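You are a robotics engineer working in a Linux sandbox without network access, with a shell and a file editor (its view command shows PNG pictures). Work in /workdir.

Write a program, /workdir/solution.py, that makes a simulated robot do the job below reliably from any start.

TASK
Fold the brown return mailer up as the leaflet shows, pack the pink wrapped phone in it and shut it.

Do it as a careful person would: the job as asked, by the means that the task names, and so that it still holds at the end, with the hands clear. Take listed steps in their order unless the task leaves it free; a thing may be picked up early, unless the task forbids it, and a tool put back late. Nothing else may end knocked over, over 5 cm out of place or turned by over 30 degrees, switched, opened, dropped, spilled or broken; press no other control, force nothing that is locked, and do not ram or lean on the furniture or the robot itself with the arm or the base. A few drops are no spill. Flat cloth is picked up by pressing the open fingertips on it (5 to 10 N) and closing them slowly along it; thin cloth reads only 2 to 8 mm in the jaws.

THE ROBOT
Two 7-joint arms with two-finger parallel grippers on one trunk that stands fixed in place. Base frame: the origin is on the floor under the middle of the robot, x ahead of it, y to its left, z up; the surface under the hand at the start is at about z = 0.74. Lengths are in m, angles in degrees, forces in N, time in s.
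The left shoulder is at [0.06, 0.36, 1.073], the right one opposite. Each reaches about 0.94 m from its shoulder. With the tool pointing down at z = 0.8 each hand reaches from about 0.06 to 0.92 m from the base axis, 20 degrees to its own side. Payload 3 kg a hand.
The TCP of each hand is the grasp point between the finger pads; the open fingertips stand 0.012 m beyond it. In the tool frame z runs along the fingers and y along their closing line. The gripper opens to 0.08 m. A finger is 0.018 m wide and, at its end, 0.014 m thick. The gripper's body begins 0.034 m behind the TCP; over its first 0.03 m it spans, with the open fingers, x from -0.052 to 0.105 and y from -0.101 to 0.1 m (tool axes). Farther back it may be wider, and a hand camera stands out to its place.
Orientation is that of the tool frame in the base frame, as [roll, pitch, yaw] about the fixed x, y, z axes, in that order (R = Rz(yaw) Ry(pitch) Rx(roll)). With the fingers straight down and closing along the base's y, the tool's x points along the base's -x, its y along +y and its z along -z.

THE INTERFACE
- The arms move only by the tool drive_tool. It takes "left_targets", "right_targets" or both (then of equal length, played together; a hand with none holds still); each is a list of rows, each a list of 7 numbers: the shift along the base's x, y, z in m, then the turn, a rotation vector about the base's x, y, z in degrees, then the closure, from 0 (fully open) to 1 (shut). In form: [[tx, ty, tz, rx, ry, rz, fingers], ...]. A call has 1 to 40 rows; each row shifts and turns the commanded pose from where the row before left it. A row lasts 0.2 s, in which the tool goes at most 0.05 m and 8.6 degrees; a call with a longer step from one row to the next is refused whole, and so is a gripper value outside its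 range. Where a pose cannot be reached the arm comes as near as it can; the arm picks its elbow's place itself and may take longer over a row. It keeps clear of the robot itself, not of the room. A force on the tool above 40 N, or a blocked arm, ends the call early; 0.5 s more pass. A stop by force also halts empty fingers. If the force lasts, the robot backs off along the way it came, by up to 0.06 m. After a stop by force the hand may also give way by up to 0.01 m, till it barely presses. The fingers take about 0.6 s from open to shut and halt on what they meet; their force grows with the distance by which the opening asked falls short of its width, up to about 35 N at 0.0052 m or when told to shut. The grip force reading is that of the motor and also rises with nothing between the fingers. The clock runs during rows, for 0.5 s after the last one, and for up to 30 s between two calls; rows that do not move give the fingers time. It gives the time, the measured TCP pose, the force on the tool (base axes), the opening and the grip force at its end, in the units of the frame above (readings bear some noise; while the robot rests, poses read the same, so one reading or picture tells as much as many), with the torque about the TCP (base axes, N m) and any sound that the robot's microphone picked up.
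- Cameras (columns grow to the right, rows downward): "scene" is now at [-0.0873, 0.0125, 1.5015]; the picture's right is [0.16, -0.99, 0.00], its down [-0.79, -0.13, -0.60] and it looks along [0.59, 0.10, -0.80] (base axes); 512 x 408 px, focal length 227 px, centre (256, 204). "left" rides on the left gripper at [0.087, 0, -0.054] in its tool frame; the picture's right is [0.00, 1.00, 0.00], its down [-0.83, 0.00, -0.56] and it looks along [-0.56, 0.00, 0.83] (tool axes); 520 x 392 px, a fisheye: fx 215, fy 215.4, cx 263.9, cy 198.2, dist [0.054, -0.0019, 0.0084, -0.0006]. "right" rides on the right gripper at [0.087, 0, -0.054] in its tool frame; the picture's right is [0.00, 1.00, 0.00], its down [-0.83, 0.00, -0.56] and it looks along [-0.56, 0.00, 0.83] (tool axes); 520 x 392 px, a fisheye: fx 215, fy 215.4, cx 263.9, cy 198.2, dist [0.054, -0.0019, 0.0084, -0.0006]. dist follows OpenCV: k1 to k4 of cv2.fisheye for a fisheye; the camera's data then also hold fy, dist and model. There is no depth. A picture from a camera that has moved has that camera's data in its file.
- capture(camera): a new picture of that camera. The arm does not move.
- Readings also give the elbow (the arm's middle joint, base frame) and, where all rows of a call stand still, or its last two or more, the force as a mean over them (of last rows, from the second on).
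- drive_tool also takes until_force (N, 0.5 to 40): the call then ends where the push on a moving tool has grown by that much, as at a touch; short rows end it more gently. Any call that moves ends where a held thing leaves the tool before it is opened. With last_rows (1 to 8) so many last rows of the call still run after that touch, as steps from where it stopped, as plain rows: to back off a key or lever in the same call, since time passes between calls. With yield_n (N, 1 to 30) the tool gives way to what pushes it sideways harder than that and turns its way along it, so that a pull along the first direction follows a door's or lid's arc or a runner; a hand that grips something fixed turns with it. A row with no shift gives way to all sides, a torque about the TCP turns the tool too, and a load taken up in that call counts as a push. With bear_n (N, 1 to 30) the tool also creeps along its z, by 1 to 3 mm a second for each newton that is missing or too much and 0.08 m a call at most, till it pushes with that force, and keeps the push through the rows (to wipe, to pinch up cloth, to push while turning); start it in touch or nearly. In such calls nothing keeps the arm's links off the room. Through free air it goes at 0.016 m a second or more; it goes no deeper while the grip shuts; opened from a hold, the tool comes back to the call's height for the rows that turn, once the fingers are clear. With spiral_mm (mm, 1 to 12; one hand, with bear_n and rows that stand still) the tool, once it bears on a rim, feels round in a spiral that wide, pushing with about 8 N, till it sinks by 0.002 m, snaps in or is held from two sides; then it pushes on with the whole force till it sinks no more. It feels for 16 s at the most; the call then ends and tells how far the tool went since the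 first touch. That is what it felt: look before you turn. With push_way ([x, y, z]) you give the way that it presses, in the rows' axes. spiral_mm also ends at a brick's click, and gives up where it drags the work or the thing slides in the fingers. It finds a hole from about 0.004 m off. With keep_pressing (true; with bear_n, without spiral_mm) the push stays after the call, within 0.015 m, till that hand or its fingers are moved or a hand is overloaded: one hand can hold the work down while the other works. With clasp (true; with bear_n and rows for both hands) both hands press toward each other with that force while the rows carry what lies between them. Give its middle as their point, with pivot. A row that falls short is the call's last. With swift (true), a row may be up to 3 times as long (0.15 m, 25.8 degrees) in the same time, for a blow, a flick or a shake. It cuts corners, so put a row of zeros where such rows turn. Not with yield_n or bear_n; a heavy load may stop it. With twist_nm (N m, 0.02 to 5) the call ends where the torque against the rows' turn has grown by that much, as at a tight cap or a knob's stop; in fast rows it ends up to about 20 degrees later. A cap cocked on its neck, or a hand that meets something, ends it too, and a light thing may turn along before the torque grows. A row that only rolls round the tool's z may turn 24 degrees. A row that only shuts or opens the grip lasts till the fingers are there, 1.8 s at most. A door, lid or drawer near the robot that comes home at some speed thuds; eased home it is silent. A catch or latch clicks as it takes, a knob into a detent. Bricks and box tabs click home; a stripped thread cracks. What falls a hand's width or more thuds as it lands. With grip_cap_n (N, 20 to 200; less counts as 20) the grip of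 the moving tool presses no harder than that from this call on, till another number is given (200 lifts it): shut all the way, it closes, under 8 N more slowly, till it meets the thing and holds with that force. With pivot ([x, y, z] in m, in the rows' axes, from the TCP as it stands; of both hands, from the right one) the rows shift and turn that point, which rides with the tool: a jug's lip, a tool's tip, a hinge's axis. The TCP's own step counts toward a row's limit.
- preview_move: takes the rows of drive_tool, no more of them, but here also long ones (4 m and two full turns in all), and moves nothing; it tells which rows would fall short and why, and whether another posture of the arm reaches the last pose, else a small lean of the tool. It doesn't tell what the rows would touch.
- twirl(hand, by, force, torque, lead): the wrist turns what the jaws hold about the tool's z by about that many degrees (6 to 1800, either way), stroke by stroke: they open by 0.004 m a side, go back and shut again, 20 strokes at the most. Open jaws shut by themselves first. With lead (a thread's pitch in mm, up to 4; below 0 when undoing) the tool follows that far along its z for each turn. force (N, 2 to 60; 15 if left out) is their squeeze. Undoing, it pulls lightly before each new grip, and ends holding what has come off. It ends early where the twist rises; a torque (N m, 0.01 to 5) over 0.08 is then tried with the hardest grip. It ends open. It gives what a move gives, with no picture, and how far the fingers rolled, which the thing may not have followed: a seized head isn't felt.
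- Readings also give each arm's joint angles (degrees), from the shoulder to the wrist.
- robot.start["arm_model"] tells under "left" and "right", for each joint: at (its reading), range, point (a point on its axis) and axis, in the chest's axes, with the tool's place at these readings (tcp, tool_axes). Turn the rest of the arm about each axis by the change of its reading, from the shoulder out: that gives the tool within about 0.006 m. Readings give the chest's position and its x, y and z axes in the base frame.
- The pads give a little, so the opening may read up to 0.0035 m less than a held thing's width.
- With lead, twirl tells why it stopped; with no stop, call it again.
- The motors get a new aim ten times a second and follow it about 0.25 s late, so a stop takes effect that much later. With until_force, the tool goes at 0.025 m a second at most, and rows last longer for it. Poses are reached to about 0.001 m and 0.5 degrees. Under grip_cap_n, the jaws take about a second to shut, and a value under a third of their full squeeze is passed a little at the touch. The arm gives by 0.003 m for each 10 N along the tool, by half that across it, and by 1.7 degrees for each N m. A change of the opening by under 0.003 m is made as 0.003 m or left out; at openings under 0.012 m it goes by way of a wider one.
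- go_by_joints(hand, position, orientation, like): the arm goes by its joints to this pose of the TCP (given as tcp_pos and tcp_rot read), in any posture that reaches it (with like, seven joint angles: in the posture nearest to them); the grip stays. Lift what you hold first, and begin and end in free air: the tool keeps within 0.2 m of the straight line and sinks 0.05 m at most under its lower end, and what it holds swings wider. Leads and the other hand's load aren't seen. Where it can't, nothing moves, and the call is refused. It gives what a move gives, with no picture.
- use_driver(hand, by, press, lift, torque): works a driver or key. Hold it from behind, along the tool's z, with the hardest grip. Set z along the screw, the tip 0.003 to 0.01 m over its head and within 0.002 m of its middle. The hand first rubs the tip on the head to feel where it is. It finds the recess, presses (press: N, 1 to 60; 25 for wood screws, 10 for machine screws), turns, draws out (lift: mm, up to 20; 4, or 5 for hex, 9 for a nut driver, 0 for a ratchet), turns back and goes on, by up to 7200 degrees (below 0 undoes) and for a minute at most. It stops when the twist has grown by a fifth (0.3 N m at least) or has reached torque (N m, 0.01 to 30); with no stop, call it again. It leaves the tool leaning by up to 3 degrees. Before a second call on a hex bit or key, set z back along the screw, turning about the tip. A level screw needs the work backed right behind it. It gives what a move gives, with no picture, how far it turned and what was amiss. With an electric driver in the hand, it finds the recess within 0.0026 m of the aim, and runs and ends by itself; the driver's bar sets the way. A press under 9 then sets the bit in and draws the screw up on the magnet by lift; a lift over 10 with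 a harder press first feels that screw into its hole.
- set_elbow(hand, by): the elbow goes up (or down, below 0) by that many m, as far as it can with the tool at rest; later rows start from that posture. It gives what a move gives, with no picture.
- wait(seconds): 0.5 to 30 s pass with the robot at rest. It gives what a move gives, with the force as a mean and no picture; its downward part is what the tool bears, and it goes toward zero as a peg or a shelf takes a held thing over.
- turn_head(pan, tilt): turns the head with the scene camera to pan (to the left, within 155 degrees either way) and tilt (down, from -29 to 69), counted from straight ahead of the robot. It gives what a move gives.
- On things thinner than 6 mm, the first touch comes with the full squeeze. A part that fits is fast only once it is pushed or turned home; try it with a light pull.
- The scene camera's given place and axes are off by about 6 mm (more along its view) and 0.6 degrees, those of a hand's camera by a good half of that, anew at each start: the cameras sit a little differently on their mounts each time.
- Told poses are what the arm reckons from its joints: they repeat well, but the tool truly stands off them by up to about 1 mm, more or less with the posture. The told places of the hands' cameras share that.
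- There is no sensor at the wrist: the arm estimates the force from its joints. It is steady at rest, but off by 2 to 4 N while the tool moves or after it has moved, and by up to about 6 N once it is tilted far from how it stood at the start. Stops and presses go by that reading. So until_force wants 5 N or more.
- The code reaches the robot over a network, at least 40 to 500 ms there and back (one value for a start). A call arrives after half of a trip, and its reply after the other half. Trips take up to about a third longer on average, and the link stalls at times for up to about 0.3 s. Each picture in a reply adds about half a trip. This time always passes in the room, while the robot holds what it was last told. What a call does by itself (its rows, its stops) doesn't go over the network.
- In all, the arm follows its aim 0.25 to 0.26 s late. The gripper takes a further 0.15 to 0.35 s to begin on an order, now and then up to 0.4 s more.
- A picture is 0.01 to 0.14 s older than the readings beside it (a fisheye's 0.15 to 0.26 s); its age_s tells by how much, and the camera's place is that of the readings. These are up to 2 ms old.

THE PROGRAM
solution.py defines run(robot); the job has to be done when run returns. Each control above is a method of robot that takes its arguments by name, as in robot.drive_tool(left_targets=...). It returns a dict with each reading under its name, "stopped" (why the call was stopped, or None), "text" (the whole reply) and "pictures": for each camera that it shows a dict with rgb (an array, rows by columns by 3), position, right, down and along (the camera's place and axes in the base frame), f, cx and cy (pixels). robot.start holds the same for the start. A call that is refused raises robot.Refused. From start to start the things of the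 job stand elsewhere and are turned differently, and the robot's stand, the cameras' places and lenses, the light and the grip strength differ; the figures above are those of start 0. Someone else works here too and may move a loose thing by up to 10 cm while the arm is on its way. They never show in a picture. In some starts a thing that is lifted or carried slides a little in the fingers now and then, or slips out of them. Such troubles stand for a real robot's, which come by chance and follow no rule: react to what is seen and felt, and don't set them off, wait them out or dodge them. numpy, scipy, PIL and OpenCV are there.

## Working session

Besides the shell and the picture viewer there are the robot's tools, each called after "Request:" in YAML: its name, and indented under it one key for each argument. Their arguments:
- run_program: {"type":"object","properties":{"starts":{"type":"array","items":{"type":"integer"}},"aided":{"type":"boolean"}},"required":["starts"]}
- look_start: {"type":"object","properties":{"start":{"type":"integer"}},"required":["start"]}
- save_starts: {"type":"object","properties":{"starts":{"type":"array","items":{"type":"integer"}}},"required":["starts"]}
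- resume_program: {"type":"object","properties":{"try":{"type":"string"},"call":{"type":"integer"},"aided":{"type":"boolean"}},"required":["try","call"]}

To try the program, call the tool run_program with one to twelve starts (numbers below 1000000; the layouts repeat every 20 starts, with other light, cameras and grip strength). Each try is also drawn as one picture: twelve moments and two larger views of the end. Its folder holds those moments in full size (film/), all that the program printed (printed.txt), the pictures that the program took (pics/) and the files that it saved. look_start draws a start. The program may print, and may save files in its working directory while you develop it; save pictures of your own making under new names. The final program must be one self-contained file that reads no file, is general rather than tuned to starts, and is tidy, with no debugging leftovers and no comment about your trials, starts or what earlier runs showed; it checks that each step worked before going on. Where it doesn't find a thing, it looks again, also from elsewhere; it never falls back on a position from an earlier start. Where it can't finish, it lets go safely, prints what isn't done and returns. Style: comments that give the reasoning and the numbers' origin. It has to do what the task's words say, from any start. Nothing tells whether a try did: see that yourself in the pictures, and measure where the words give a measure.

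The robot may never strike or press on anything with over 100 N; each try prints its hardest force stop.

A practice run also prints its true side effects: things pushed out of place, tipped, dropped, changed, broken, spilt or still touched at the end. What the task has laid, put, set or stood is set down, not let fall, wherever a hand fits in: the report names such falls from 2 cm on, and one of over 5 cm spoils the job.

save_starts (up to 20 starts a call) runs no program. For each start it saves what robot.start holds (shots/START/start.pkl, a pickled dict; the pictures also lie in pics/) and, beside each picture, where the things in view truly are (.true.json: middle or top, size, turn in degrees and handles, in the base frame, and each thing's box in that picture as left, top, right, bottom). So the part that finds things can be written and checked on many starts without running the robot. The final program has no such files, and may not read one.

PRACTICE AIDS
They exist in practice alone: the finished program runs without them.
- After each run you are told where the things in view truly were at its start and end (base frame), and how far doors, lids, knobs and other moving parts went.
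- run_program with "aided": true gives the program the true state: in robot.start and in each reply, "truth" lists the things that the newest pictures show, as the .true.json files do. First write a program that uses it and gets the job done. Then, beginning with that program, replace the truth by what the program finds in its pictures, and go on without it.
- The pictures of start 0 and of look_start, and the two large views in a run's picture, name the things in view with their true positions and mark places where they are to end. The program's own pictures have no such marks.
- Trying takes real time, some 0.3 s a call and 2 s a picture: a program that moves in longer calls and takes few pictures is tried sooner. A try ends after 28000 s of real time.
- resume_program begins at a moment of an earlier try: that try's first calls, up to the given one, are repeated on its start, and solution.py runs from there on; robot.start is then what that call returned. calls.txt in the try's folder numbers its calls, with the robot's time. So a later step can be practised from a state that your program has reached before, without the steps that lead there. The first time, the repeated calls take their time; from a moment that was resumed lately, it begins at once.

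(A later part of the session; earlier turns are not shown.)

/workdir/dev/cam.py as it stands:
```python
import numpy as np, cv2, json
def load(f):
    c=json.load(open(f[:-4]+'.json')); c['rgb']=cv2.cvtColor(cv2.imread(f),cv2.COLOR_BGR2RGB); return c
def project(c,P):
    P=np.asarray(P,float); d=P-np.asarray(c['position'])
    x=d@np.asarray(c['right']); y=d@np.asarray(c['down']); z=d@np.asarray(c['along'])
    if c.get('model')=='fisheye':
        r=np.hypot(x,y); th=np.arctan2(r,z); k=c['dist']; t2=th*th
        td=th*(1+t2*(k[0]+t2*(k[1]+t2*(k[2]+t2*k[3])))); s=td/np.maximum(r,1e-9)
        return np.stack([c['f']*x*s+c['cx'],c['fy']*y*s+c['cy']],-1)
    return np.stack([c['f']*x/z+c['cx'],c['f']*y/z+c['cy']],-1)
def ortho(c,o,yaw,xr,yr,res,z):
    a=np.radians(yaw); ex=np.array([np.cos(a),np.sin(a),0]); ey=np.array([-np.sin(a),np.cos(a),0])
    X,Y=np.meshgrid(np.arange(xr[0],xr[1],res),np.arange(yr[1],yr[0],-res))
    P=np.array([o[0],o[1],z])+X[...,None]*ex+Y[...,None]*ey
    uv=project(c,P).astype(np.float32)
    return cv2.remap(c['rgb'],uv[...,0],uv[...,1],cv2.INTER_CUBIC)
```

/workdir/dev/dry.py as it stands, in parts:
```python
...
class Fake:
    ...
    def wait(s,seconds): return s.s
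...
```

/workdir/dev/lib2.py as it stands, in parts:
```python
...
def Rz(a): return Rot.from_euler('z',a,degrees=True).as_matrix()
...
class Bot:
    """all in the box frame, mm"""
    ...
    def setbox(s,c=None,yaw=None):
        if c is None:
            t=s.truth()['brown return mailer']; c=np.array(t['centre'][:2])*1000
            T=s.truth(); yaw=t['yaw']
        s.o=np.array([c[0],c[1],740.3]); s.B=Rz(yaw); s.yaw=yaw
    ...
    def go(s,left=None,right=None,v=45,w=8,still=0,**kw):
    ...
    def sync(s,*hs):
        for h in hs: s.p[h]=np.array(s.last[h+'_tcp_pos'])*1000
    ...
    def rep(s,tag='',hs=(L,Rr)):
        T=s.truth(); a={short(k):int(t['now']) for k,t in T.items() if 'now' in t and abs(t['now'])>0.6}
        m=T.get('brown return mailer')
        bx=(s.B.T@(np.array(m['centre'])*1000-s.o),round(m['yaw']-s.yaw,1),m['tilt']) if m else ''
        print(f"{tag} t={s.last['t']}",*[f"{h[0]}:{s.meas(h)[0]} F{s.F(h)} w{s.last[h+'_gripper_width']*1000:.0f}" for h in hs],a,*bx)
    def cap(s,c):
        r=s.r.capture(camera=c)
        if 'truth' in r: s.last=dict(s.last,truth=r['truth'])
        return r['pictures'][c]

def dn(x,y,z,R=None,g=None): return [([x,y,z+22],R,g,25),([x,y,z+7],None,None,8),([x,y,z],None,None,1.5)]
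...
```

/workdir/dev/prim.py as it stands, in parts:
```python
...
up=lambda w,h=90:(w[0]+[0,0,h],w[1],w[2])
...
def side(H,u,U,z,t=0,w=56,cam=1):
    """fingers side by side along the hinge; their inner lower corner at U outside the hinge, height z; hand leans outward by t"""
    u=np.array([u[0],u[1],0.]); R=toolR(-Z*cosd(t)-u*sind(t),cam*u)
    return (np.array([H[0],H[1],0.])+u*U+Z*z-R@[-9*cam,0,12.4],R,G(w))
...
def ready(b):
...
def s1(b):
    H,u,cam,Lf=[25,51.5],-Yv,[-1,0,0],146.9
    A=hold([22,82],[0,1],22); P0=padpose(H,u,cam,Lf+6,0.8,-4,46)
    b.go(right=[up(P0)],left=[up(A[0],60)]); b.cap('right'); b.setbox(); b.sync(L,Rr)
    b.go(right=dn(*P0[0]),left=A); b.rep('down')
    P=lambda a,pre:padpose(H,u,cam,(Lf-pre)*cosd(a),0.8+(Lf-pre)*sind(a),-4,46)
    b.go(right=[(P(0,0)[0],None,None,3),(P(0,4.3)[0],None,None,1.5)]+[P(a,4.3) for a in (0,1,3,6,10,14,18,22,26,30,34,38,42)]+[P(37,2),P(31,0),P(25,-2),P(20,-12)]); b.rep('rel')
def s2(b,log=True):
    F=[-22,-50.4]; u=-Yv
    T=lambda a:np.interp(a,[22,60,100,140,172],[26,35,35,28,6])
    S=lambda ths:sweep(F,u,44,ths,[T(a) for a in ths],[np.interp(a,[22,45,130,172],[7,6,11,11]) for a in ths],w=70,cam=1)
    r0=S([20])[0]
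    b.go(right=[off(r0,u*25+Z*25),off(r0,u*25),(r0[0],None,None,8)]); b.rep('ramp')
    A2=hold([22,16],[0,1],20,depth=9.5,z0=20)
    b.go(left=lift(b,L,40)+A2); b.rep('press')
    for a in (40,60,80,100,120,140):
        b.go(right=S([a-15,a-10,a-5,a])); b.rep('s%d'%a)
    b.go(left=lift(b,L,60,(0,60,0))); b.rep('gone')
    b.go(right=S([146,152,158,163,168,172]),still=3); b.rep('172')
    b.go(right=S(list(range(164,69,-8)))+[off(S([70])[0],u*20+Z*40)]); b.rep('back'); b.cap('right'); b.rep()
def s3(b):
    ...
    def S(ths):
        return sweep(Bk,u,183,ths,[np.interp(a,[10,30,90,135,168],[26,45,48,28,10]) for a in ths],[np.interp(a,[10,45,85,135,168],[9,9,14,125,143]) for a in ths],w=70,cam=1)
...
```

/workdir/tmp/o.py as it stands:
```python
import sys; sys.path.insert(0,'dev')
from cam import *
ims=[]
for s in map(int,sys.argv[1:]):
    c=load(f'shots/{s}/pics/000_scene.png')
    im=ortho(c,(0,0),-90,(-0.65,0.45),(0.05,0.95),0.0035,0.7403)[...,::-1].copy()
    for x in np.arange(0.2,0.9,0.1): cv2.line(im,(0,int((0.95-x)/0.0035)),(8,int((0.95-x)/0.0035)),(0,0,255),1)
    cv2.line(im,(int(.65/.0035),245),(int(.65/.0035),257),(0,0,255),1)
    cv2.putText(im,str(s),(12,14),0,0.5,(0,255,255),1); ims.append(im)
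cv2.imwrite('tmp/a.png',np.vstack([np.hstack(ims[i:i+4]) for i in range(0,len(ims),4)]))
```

```bash
cd /workdir; sed -n 3,16p runs/050_start17/printed.txt | cut -c1-220; cat runs/050_start17/calls.txt | tr '\n' ';'
```

```text
down t=15.2 l:[22.5 78.1 17.2] F[-4.1 -0.3 21.2] w64 r:[ 24.5 -79.6  14.8] F[ 0.3  1.  -0.4] w46 {} [ 0.3 -1.   1.7] 0.0 0
rel t=20.2 l:[22.8 79.2 17.3] F[-5.2  5.8 22.2] w64 r:[ 24.8 -75.4  68.5] F[ 0.9  0.5 -0.2] w46 {'bwall': 9, 'fwall': 0, 'Rout': 2, 'Lout': 1} [0.7 1.2 9.7] 0.0 9
ramp t=24.3 l:[22.8 79.2 17.3] F[-4.4  4.2 21.7] w64 r:[ -22.6 -102.7   15.8] F[ 1.   0.3 -1.1] w70 {'bwall': 9, 'fwall': 0, 'Rout': 2, 'Lout': 1} [0.7 1.2 9.7] 0.0 9
press t=27.7 l:[22.2 11.1 16.9] F[-2.8  1.9 24.3] w64 r:[ -22.7 -103.    14.7] F[ 1.7 -2.1 -5.2] w70 {'fwall': 18, 'bwall': 9, 'Rout': 1, 'Lout': 1} [0.4 2.2 0.7] 0.0 0
s40 t=29.1 l:[22.2 11.1 16.9] F[-2.8  1.4 24.4] w64 r:[-22.4 -96.   28.9] F[-0.4 -3.7 -4.6] w70 {'fwall': 38, 'bwall': 9, 'Rout': 1, 'Lout': 1} [0.4 2.2 0.7] 0.0 0
s60 t=30.4 l:[22.2 11.1 16.9] F[-3.7  3.1 24.7] w64 r:[-21.8 -85.7  37.7] F[-0.7 -3.5 -2.9] w70 {'fwall': 57, 'bwall': 9, 'Rout': 1, 'Lout': 1} [0.4 2.2 0.7] 0.0 0
s80 t=31.9 l:[22.2 11.1 16.9] F[-2.8  1.7 24.3] w64 r:[-22.7 -72.8  41.7] F[ 0.4 -3.7 -1.7] w70 {'fwall': 77, 'bwall': 9, 'Rout': 1, 'Lout': 1} [0.4 2.2 0.7] 0.0 0
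s100 t=33.2 l:[22.2 11.1 16.9] F[-2.6  1.7 24.3] w64 r:[-22.2 -60.8  41.9] F[ 0.3 -4.5  0.2] w70 {'fwall': 97, 'bwall': 9, 'Rout': 1, 'Lout': 1} [0.4 2.2 0.7] 0.0 0
s120 t=34.6 l:[22.3 11.1 16.9] F[-2.8  1.7 24.5] w64 r:[-22.1 -49.7  38.5] F[ 1.5 -5.1 -1.2] w70 {'fwall': 116, 'bwall': 9, 'Rout': 1, 'Lout': 1} [0.4 2.2 0.7] 0.0 0
s140 t=36.0 l:[22.3 11.1 16.9] F[-2.1  1.3 23.9] w64 r:[-22.  -39.7  33. ] F[ 0.4 -3.7  4. ] w70 {'fwall': 135, 'bwall': 9, 'Lfear': -1, 'Rfear': -1} [0.4 2.2 0.7] 0.0 0
gone t=37.6 l:[21.5 71.4 68.5] F[-0.1 -0.9  0.4] w64 r:[-21.9 -38.9  33. ] F[ 0.6 -1.3  4.5] w70 {'fwall': 135, 'bwall': 9, 'Lfear': -1, 'Rfear': -1} [0.4 2.2 0.7] 0.0 0
172 t=40.1 l:[22.1 72.  68.6] F[-0.9 -1.   0.2] w64 r:[-22.5 -24.8  31.2] F[-1.1 -3.2 28. ] w70 {'fwall': 146, 'bwall': 9, 'Lfear': -20, 'Lout': 0, 'Rfear': -20} [-0.1 10.4  0.7] 0.0 0
back t=43.7 l:[22.5 72.1 68.3] F[-1.8 -1.6 -0.1] w64 r:[-21.7 -98.3  80.1] F[ 0.3  1.5 -0.8] w70 {'bwall': 9, 'fwall': 81, 'Lfear': -7, 'Rfear': -7} [-0.  24.   1.7] 0.0 0
 t=43.7 l:[22.5 72.1 68.3] F[-1.8 -1.6 -0.1] w64 r:[-21.7 -98.3  80.1] F[ 0.3  1.5 -0.8] w70 {'bwall': 9, 'fwall': 81, 'Lfear': -7, 'Rfear': -7} [-0.  24.   1.7] 0.0 0
1 2.0 s go_by_joints;2 4.3 s set_elbow;3 6.5 s go_by_joints;4 9.1 s set_elbow;5 12.5 s drive_tool;6 12.6 s capture;7 15.2 s drive_tool;8 20.2 s drive_tool;9 24.3 s drive_tool;10 27.7 s drive_tool;11 29.1 s drive_tool;12 30.4 s drive_tool;13 31.9 s drive_tool;14 33.2 s drive_tool;15 34.6 s drive_tool;16 36.0 s drive_tool;17 37.6 s drive_tool;18 40.1 s drive_tool;19 43.7 s drive_tool;20 43.7 s capture;21 50.6 s drive_tool;22 52.2 s drive_tool;23 53.8 s drive_tool;24 55.4 s drive_tool;25 57.0 s drive_tool;26 58.6 s drive_tool;27 60.2 s drive_tool;28 62.2 s drive_tool;29 66.0 s drive_tool;30 66.1 s capture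;
```

```bash
cd /workdir; python tmp/o.py 0 1 2 3 4 5 6 7 8 9 10 11 12 13 14 15 16 17 18 19
```

```text
(no output)
```

View /workdir/tmp/a.png

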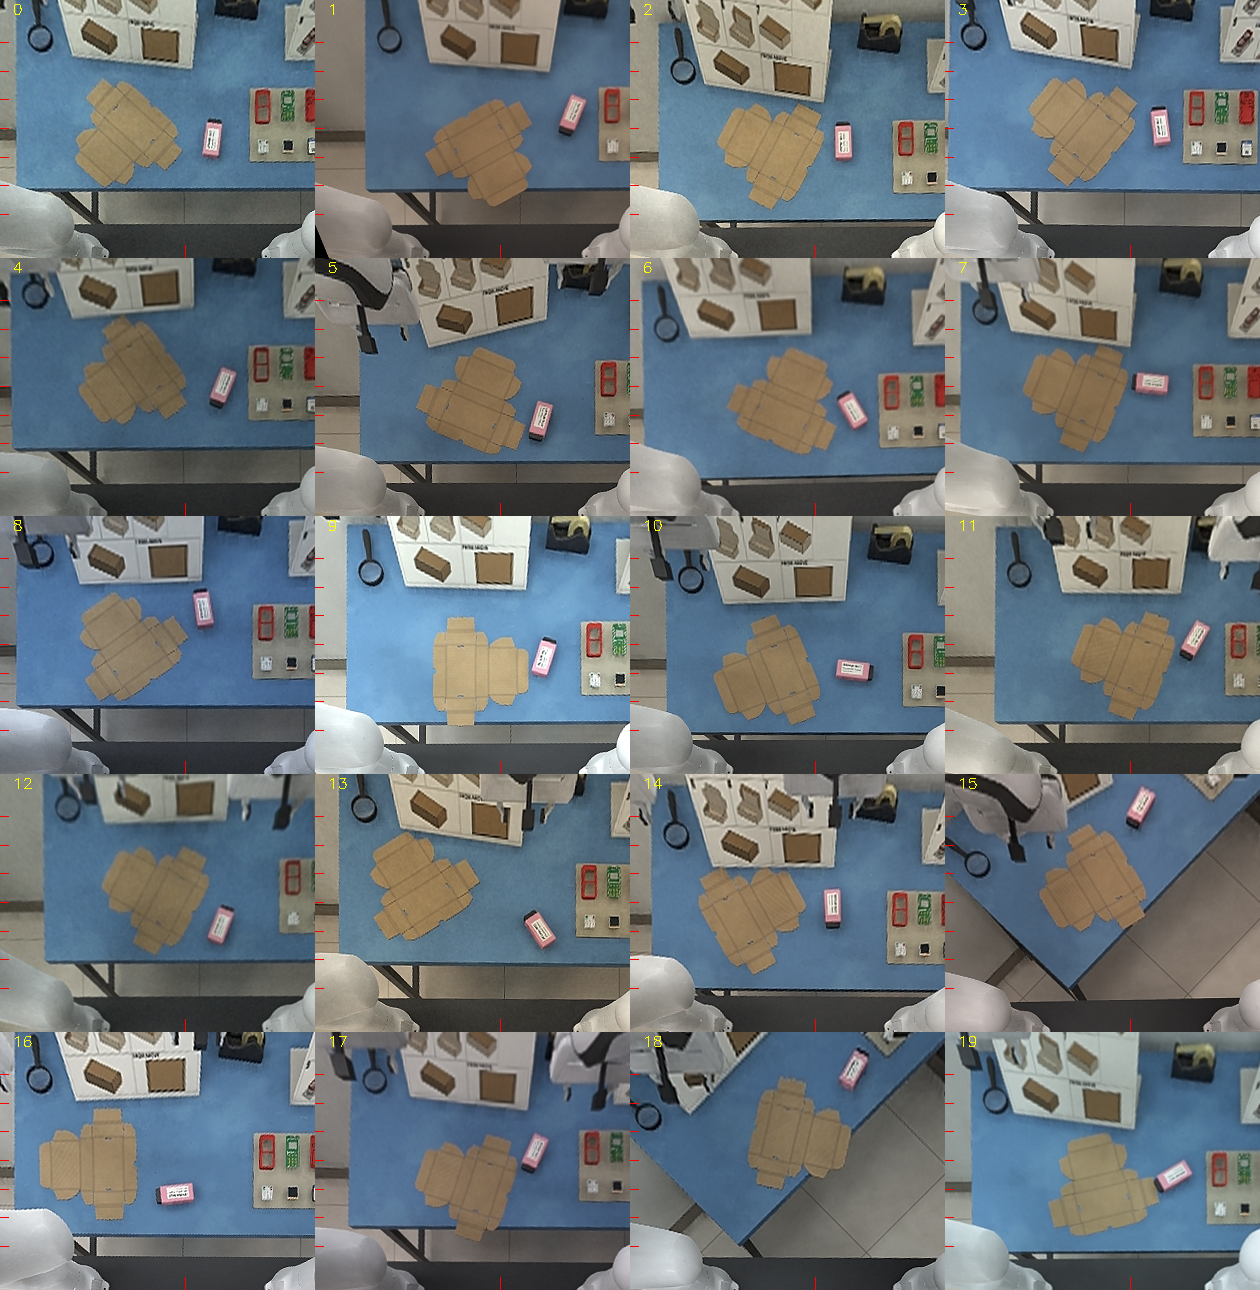

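```bash
cd /workdir; cat >> dev/prim.py <<'EOF'
def cage(b,pair,c,yaw):
    E=[([0,235.3],Yv),([0,-95.4],-Yv)] if pair=='y' else [([186.5,0],Xv),([-186.5,0],-Xv)]
    if (b.B@E[0][1])[1]<0: E=E[::-1]
    P=lambda U,z:[side(H,u,U,z,0,58,1) for H,u in E]
    l,r=P(8,0.6); b.go(left=[up(l,70)],right=[up(r,70)]); b.sync(L,Rr)
    l2,r2=P(-0.5,0.6)
    b.go(left=dn(*l[0])+[(l2[0],None,None,3)],right=dn(*r[0])+[(r2[0],None,None,3)]); b.rep('caged')
    d=b.B.T@(np.array([c[0],c[1],740.3])-b.o); da=(yaw-b.yaw+180)%360-180
    n=int(max(np.linalg.norm(d)/14,abs(da)/4,1))+1
    T=lambda w,f:(Rz(da*f)@w[0]+d*f,Rz(da*f)@w[1],w[2])
    fs=np.arange(1,n+1)/n
    b.go(left=[T(l2,f) for f in fs]+[T(l2,1),T(l,1),up(T(l,1),70)],right=[T(r2,f) for f in fs]+[T(r2,1),T(r,1),up(T(r,1),70)])
    b.setbox(c,yaw); b.cap('left'); b.rep('slid'); b.setbox()
EOF
python - <<'EOF'
s=open('/workdir/dev/prim.py').read()
s=s.replace("""    for a in (40,60,80,100,120,140):
        b.go(right=S([a-15,a-10,a-5,a])); b.rep('s%d'%a)
""","""    b.go(right=S(list(range(26,141,6)))); b.rep('s140')
""").replace("""    b.go(right=S([146,152,158,163,168,172]),still=3); b.rep('172')
    b.go(right=S(list(range(164,69,-8)))""","""    b.go(right=S([144,147,150]),still=3); b.rep('150'); b.last=b.r.wait(seconds=20); b.rep('held')
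    b.go(right=S(list(range(144,69,-6)))""")
open('/workdir/dev/prim.py','w').write(s)
EOF
cat > dev/e33.py <<'EOF'
def run(robot):
    b=Bot(robot); b.setbox(); ready(b)
    cage(b,'y',[472,150],0)
    s1(b); s2(b); b.setbox(); s3(b)
EOF
cat dev/lib2.py dev/prim.py dev/e33.py > solution.py; python dev/dry.py 17 | grep '##' -A1 | cut -c1-150
```

```text
   ## hands 8 bbox body row 10
down t=14.7 l:[22.  78.3  9.4] F[0. 0. 0.] w64 r:[ 25.  -79.3  14.8] F[0. 0. 0.] w46 {} [0.  0.  0.7] 0.0 0
```

Request:
run_program:
  starts: [17]
  aided: true

```text
start 17: the program ran to its end; ended at 15 s after 7 calls; force stops 1, the hardest at 40 N; side effects: none; picture: runs/051_start17/film.png
truly, at the start (base frame, m): brown return mailer middle [0.426, 0.065, 0.741], turned -17.0 degrees; pink wrapped phone middle [0.539, -0.114, 0.751], turned 156.0 degrees; brown return mailer inside top [0.427, 0.068, 0.743], turned -17.0 degrees; red front shell middle [0.564, -0.318, 0.751], turned -90.0 degrees; white keypad middle [0.424, -0.318, 0.756], turned -90.0 degrees; brown return mailer right front ear middle [0.512, -0.038, 0.741], turned to -0.0 degrees (shut 90.0, open 0.0); green keypad board middle [0.564, -0.403, 0.754], turned -90.0 degrees; small display middle [0.424, -0.403, 0.755], turned -90.0 degrees; large parts board middle [0.507, -0.403, 0.746], turned -90.0 degrees; brown return mailer front wall middle [0.405, -0.006, 0.741], turned to 0.0 degrees (shut 90.0, open 0.0); brown return mailer tuck flap middle [0.49, 0.27, 0.741], turned to -0.0 degrees (shut 90.0, open 0.0); brown return mailer right inner wall middle [0.586, 0.016, 0.741], turned to 0.0 degrees (shut 90.0, open 0.0); brown return mailer right wall top middle [0.562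, 0.023, 0.741], turned to 0.0 degrees (shut 90.0, open 0.0); brown return mailer lid middle [0.469, 0.205, 0.741], turned to -0.0 degrees (shut 90.0, open 0.0); brown return mailer right outer wall middle [0.537, 0.03, 0.741], turned to -0.0 degrees (shut 90.0, open 0.0); brown return mailer left lid wing middle [0.376, 0.235, 0.741], turned to 0.0 degrees (shut 90.0, open 0.0)
truly, at the end (base frame, m): brown return mailer middle [0.434, 0.08, 0.742], turned -14.0 degrees; pink wrapped phone middle [0.539, -0.114, 0.751], turned 156.0 degrees; brown return mailer inside top [0.435, 0.084, 0.743], turned -14.0 degrees; brown return mailer tuck flap middle [0.487, 0.288, 0.742], turned to -0.0 degrees (shut 90.0, open 0.0); brown return mailer front wall middle [0.416, 0.008, 0.742], turned to -0.0 degrees (shut 90.0, open 0.0); brown return mailer lid middle [0.47, 0.222, 0.742], turned to 0.0 degrees (shut 90.0, open 0.0); brown return mailer right front ear middle [0.524, -0.018, 0.742], turned to 0.0 degrees (shut 90.0, open 0.0); brown return mailer left front ear middle [0.307, 0.037, 0.742], turned to 0.0 degrees (shut 90.0, open 0.0); brown return mailer left lid wing middle [0.376, 0.248, 0.742], turned to 0.0 degrees (shut 90.0, open 0.0); brown return mailer right lid wing middle [0.565, 0.199, 0.742], turned to 0.0 degrees (shut 90.0, open 0.0); brown return mailer right outer wall middle [0.546, 0.051, 0.742], turned to -0.0 degrees (shut 90.0, open 0.0); brown return mailer left outer wall middle [0.321, 0.109, 0.742], turned to -0.0 degrees (shut 90.0, open 0.0); brown return mailer back wall middle [0.452, 0.152, 0.742], turned to -0.0 degrees (shut 90.0, open 0.0); brown return mailer right wall top middle [0.571, 0.045, 0.742], turned to 0.0 degrees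 (shut 90.0, open 0.0); brown return mailer left wall top middle [0.296, 0.115, 0.742], turned to -0.0 degrees (shut 90.0, open 0.0); brown return mailer right inner wall middle [0.595, 0.039, 0.742], turned to 0.0 degrees (shut 90.0, open 0.0)
truly, parts that move: brown return mailer right front ear turns from 90 (shut) to 0 (open) degrees: -0 at the start, -0 to -0 on the way, 0 at the end; brown return mailer front wall turns from 90 (shut) to 0 (open) degrees: 0 at the start, 0 to 0 on the way, -0 at the end; brown return mailer tuck flap turns from 90 (shut) to 0 (open) degrees: -0 at the start, -0 to -0 on the way, -0 at the end; brown return mailer right inner wall turns from 90 (shut) to 0 (open) degrees: 0 at the start, 0 to 0 on the way, 0 at the end; brown return mailer right wall top turns from 90 (shut) to 0 (open) degrees: 0 at the start, 0 to 0 on the way, 0 at the end; brown return mailer lid turns from 90 (shut) to 0 (open) degrees: -0 at the start, -0 to -0 on the way, 0 at the end; brown return mailer right outer wall turns from 90 (shut) to 0 (open) degrees: -0 at the start, -0 to -0 on the way, -0 at the end; brown return mailer left lid wing turns from 90 (shut) to 0 (open) degrees: 0 at the start, 0 to 0 on the way, 0 at the end
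left [ 17.   4.  16. 138. -23.  53. -41.] [0.238, 0.4419, 1.3341]
right [ 20.   3.  12. 138. -22.  53. -41.] [0.2419, -0.4459, 1.33]
caged t=14.0 l:[  0.7 245.1  12.3] F[-1.   1.9 -2.3] w58 r:[   0.6 -104.4   12.5] F[ 0.4 -2.6 -0.3] w58 {} [0.7 1.2 1.7] 0.0 0
   !! ['stopped in row 3 (right hand): the force on the tool passed its limit at 40 N (the readings are from after the stop); the commanded pose is now the measured one']
STOPPED stopped in row 3 (right hand): the force on the tool passed its limit at 40 N (the readings are from after the stop); the commanded pose is now the measured one
```

```bash
cd /workdir; d=$(ls -d runs/* | tail -1); sed -n 3,14p $d/printed.txt | cut -c1-220; cat $d/calls.txt | tr '\n' ';' | sed 's/drive_tool/d/g'
```

```text
caged t=14.0 l:[  0.7 245.1  12.3] F[-1.   1.9 -2.3] w58 r:[   0.6 -104.4   12.5] F[ 0.4 -2.6 -0.3] w58 {} [0.7 1.2 1.7] 0.0 0
   !! ['stopped in row 3 (right hand): the force on the tool passed its limit at 40 N (the readings are from after the stop); the commanded pose is now the measured one']
STOPPED stopped in row 3 (right hand): the force on the tool passed its limit at 40 N (the readings are from after the stop); the commanded pose is now the measured one
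1 2.0 s go_by_joints;2 4.3 s set_elbow;3 6.5 s go_by_joints;4 9.1 s set_elbow;5 11.0 s d;6 14.0 s d;7 15.1 s d;
```

```bash
cd /workdir; ls; ls dev; ls runs | tail -5; cat dev/lib2.py
```

```text
dev
pics
runs
shots
solution.py
start0
tmp
cam.py
dry.py
e1.py
e10.py
e11.py
e12.py
e13.py
e14.py
e15.py
e16.py
e17.py
e18.py
e19.py
e2.py
e20.py
e21.py
e22.py
e23.py
e24.py
e25.py
e26.py
e27.py
e28.py
e29.py
e3.py
e30.py
e31.py
e32.py
e33.py
e4.py
e5.py
e6.py
e7.py
e8.py
e9.py
fk.py
geo3.py
lib0.py
lib1.py
lib2.py
prim.py
047_start17
048_start17
049_start17
050_start17
051_start17
import numpy as np, cv2, json, pickle
from scipy.spatial.transform import Rotation as Rot, Slerp
np.set_printoptions(precision=1,suppress=True,linewidth=200)
def rpy2R(r): return Rot.from_euler('xyz', r, degrees=True).as_matrix()
def unit(v):
    v=np.asarray(v,float); return v/np.linalg.norm(v)
def toolR(z, x):
    z=unit(z); x=np.asarray(x,float); x=unit(x-z*(x@z)); return np.column_stack([x,np.cross(z,x),z])
def Rz(a): return Rot.from_euler('z',a,degrees=True).as_matrix()
def Ry(a): return Rot.from_euler('y',a,degrees=True).as_matrix()
def Rx(a): return Rot.from_euler('x',a,degrees=True).as_matrix()
def sind(a): return np.sin(np.radians(a))
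def cosd(a): return np.cos(np.radians(a))
L,Rr='left','right'
SHORT={'left ':'L','right ':'R','front ':'f','back ':'b','outer wall':'out','inner wall':'inn','wall top':'top','lid wing':'wing','tuck flap':'tuck'}
def short(n):
    n=n.replace('brown return mailer ','')
    for k,v in SHORT.items(): n=n.replace(k,v)
    return n
# ---- clearance model (mm) ----
def hand_boxes(w):
    h=w/2
    B=[('body',(-32,32,-102,102,-100,-44)),('body',(-22,22,-102,102,-44,-34)),('bbox',(-52,-26,-17,17,-83,-42)),
       ('cam',(30,105,-18,18,-80,-44)),('l7',(-46,46,-46,46,-160,-100)),('l6',(-55,55,-55,55,-270,-160))]
    for s in (1,-1):
        y=sorted((s*h,s*(h+14))); B.append(('tip',(-9,9,y[0],y[1],-6,12.4)))
        y=sorted((s*(h+4),s*(h+26))); B.append(('fing',(-10.5,10.5,y[0],y[1],-34,-6)))
    return B
def box_pts(b,st=7):
    ax=[np.linspace(b[2*i],b[2*i+1],max(2,int((b[2*i+1]-b[2*i])/st)+2)) for i in range(3)]
    G=np.stack(np.meshgrid(*ax,indexing='ij'),-1); m=np.zeros(G.shape[:3],bool)
    m[[0,-1]]=True; m[:,[0,-1]]=True; m[:,:,[0,-1]]=True
    return G[m]
_HC={}
def hand_pts(w):
    k=round(w)
    if k not in _HC:
        P=[];N=[]
        for n,b in hand_boxes(k):
            p=box_pts(b,4 if n in('tip','fing') else 9)
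            if n in('l7','l6'):
                r=np.hypot(p[:,0],p[:,1]); p[:,:2]*=np.minimum(1,b[1]/np.maximum(r,1e-6))[:,None]
            P.append(p); N+=[n]*len(p)
        _HC[k]=(np.vstack(P),np.array(N))
    return _HC[k]
def hand_sdf(Q,w):
    best=np.full(len(Q),1e9); nm=np.zeros(len(Q),int); B=hand_boxes(w)
    for i,(n,b) in enumerate(B):
        lo=np.array(b[::2],float); hi=np.array(b[1::2],float)
        d=np.maximum(lo-Q,Q-hi)
        if n in('l7','l6'): d=np.column_stack([np.hypot(Q[:,0],Q[:,1])-b[1],d[:,2]])
        s=np.linalg.norm(np.maximum(d,0),axis=1)+np.minimum(d.max(1),0)
        nm[s<best]=i; best=np.minimum(best,s)
    return best,[B[i][0] for i in nm]
def hand_gap(a,b):
    P,N=hand_pts(a[2]); Q=(a[0]+P@a[1].T-b[0])@b[1]
    d,nm=hand_sdf(Q,b[2]); i=d.argmin(); return d[i],N[i],nm[i]
def table_gap(a):
    P,N=hand_pts(a[2]); z=a[0][2]+P@a[1][2]; m=~np.isin(N,('tip',)); i=np.where(m)[0][z[m].argmin()]; return z[i],N[i]
def card_panels(A):
    """name -> (origin, R, polygon in the panel's plane); panel v axis runs away from the hinge, z is its inner normal"""
    g=lambda k:A.get(k,0.0)
    out={'base':(np.array([0,0,1.5]),np.eye(3),[(-93.3,-51.5),(93.3,-51.5),(93.3,51.5),(-93.3,51.5)])}
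    def add(n,par,p,yaw,poly):
        o,R,_=out[par]; out[n]=(o+R@[p[0],p[1],0],R@Rz(yaw)@Rx(g(n)),poly)
    rect=lambda h,d:[(-h,0),(h,0),(h,d),(-h,d)]
    add('fwall','base',(0,-51.5),180,rect(90,44)); add('bwall','base',(0,51.5),0,rect(90,45))
    add('lid','bwall',(0,45),0,rect(82,100)); add('tuck','lid',(0,100),0,rect(76,39))
    for s,n in ((-1,'L'),(1,'R')):
        add(n+'out','base',(s*93.3,0),-90*s,rect(51,45.1)); add(n+'top',n+'out',(0,45.1),0,rect(50,6.8)); add(n+'inn',n+'top',(0,6.8),0,rect(48,41.3))
        ear=[(1.6,0),(42.6,0),(42.6,22),(28,46),(1.6,46)]
        add(n+'bear','bwall',(s*90,0),-90*s,[(-s*u,v) for u,v in ear])
        add(n+'fear','fwall',(-s*90,0),90*s,[(s*u,v) for u,v in ear])
        add(n+'wing','lid',(s*82,0),-90*s,[(-s*u,v) for u,v in [(4,0),(94,0),(94,34),(45,34),(20,22)]])
    return out
_PC={}
def card_pts(A):
    res={}
    for n,(o,R,poly) in card_panels(A).items():
        if n not in _PC:
            pl=np.array(poly,np.float32); lo,hi=pl.min(0),pl.max(0)
            G=np.stack(np.meshgrid(np.arange(lo[0],hi[0],5.),np.arange(lo[1],hi[1],5.)),-1).reshape(-1,2)
            G=G[[cv2.pointPolygonTest(pl,(float(x),float(y)),False)>=0 for x,y in G]]
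            E=np.vstack([np.linspace(pl[i],pl[(i+1)%len(pl)],int(np.linalg.norm(pl[i]-pl[(i+1)%len(pl)])/3)+2) for i in range(len(pl))])
            _PC[n]=np.column_stack([np.vstack([G,E]),np.zeros(len(G)+len(E))])
        res[n]=o+_PC[n]@R.T
    return res
def card_gaps(a,A,lim=6):
    out={}
    for n,P in card_pts(A).items():
        d,nm=hand_sdf((P-a[0])@a[1],a[2]); i=d.argmin()
        if d[i]-1.5<lim: out[n]=(round(d[i]-1.5,1),nm[i])
    return out
class Bot:
    """all in the box frame, mm"""
    def __init__(s, robot):
        s.r=robot; s.last=robot.start
        s.p={h:np.array(s.last[h+'_tcp_pos'])*1000 for h in (L,Rr)}
        s.R={h:rpy2R(s.last[h+'_tcp_rot']) for h in (L,Rr)}
        s.g={h:float(np.clip(1-s.last[h+'_gripper_width']/0.08,0,1)) for h in (L,Rr)}
        s.o=np.array([0,0,740.3]); s.B=np.eye(3); s.ang={}
    def truth(s): return {t['name']:t for t in s.last.get('truth',[])}
    def setbox(s,c=None,yaw=None):
        if c is None:
            t=s.truth()['brown return mailer']; c=np.array(t['centre'][:2])*1000
            T=s.truth(); yaw=t['yaw']
        s.o=np.array([c[0],c[1],740.3]); s.B=Rz(yaw); s.yaw=yaw
    def cur(s,h): return s.B.T@(s.p[h]-s.o), s.B.T@s.R[h]
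    def meas(s,h): return s.B.T@(np.array(s.last[h+'_tcp_pos'])*1000-s.o), s.B.T@rpy2R(s.last[h+'_tcp_rot'])
    def F(s,h): return s.B.T@np.array(s.last[h+'_ft_force'])
    def rowsto(s,h,wps,v,w):
        rows=[]; p0,R0,g0=s.p[h],s.R[h],s.g[h]
        for wp in wps:
            p=s.o+s.B@np.asarray(wp[0],float) if wp[0] is not None else p0
            R=s.B@wp[1] if len(wp)>1 and wp[1] is not None else R0
            g=wp[2] if len(wp)>2 and wp[2] is not None else g0
            d=p-p0; rv=Rot.from_matrix(R@R0.T).as_rotvec(degrees=True)
            vv=wp[3] if len(wp)>3 else v
            n=max(1,int(np.ceil(max(np.linalg.norm(d)/vv,np.linalg.norm(rv)/w)-1e-6)))
            rows+=[[*map(float,d/n/1000),*map(float,rv/n),float(g)] for _ in range(n)]
            p0,R0,g0=p,R,g
        return rows,(p0,R0,g0)
    def go(s,left=None,right=None,v=45,w=8,still=0,**kw):
        rows={}; st={h:[s.p[h].copy(),s.R[h].copy(),s.g[h]] for h in (L,Rr)}
        for h,wps in ((L,left),(Rr,right)):
            if wps is not None:
                rows[h],(s.p[h],s.R[h],s.g[h])=s.rowsto(h,wps,v,w)
        n=max(map(len,rows.values()))+still
        for h in rows: rows[h]+=[[0,0,0,0,0,0,s.g[h]]]*(n-len(rows[h]))
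        s.check(st,rows,n)
        for i in range(0,n,40):
            s.last=s.r.drive_tool(**{h+'_targets':rows[h][i:i+40] for h in rows},**kw)
            extra=[l for l in s.last['text'].split('\n') if l and not l.startswith(('t:','left_','right_','chest','head','left joints','right joints','stops so far'))]
            if extra: print('   !!',extra)
            if s.last['stopped'] or any('out of reach' in e for e in extra):
                print('STOPPED',s.last['stopped'])
                for h in rows: s.p[h]=np.array(s.last[h+'_tcp_pos'])*1000; s.R[h]=rpy2R(s.last[h+'_tcp_rot'])
                if not kw.get('until_force'): raise SystemExit
                break
        return s.last
    def check(s,st,rows,n):
        worst=(99,); tab=(99,)
        for i in range(n):
            for h in rows:
                r=rows[h][i]; st[h]=[st[h][0]+np.array(r[:3])*1000,Rot.from_rotvec(r[3:6],degrees=True).as_matrix()@st[h][1],r[6]]
            if i%2 and i!=n-1: continue
            H={h:(st[h][0]-s.o,st[h][1],80*(1-st[h][2])) for h in st}
            if np.linalg.norm(H[L][0]-H[Rr][0])<300: worst=min(worst,(*hand_gap(H[L],H[Rr]),i))
            for h in rows: tab=min(tab,(*table_gap(H[h]),h,i))
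        if worst[0]<8: print('   ## hands %.0f %s %s row %d'%worst)
        if tab[0]<-3: print('   ## table %.0f %s %s row %d'%tab)
    def sync(s,*hs):
        for h in hs: s.p[h]=np.array(s.last[h+'_tcp_pos'])*1000
    def mv(s,h,wps,**kw): return s.go(**{h:wps},**kw)
    def rep(s,tag='',hs=(L,Rr)):
        T=s.truth(); a={short(k):int(t['now']) for k,t in T.items() if 'now' in t and abs(t['now'])>0.6}
        m=T.get('brown return mailer')
        bx=(s.B.T@(np.array(m['centre'])*1000-s.o),round(m['yaw']-s.yaw,1),m['tilt']) if m else ''
        print(f"{tag} t={s.last['t']}",*[f"{h[0]}:{s.meas(h)[0]} F{s.F(h)} w{s.last[h+'_gripper_width']*1000:.0f}" for h in hs],a,*bx)
    def cap(s,c):
        r=s.r.capture(camera=c)
        if 'truth' in r: s.last=dict(s.last,truth=r['truth'])
        return r['pictures'][c]

def dn(x,y,z,R=None,g=None): return [([x,y,z+22],R,g,25),([x,y,z+7],None,None,8),([x,y,z],None,None,1.5)]
def at(P,R,loc): return np.asarray(P,float)-R@np.asarray(loc,float)
def angs(b): return {short(k):t['now'] for k,t in b.truth().items() if 'now' in t}
```

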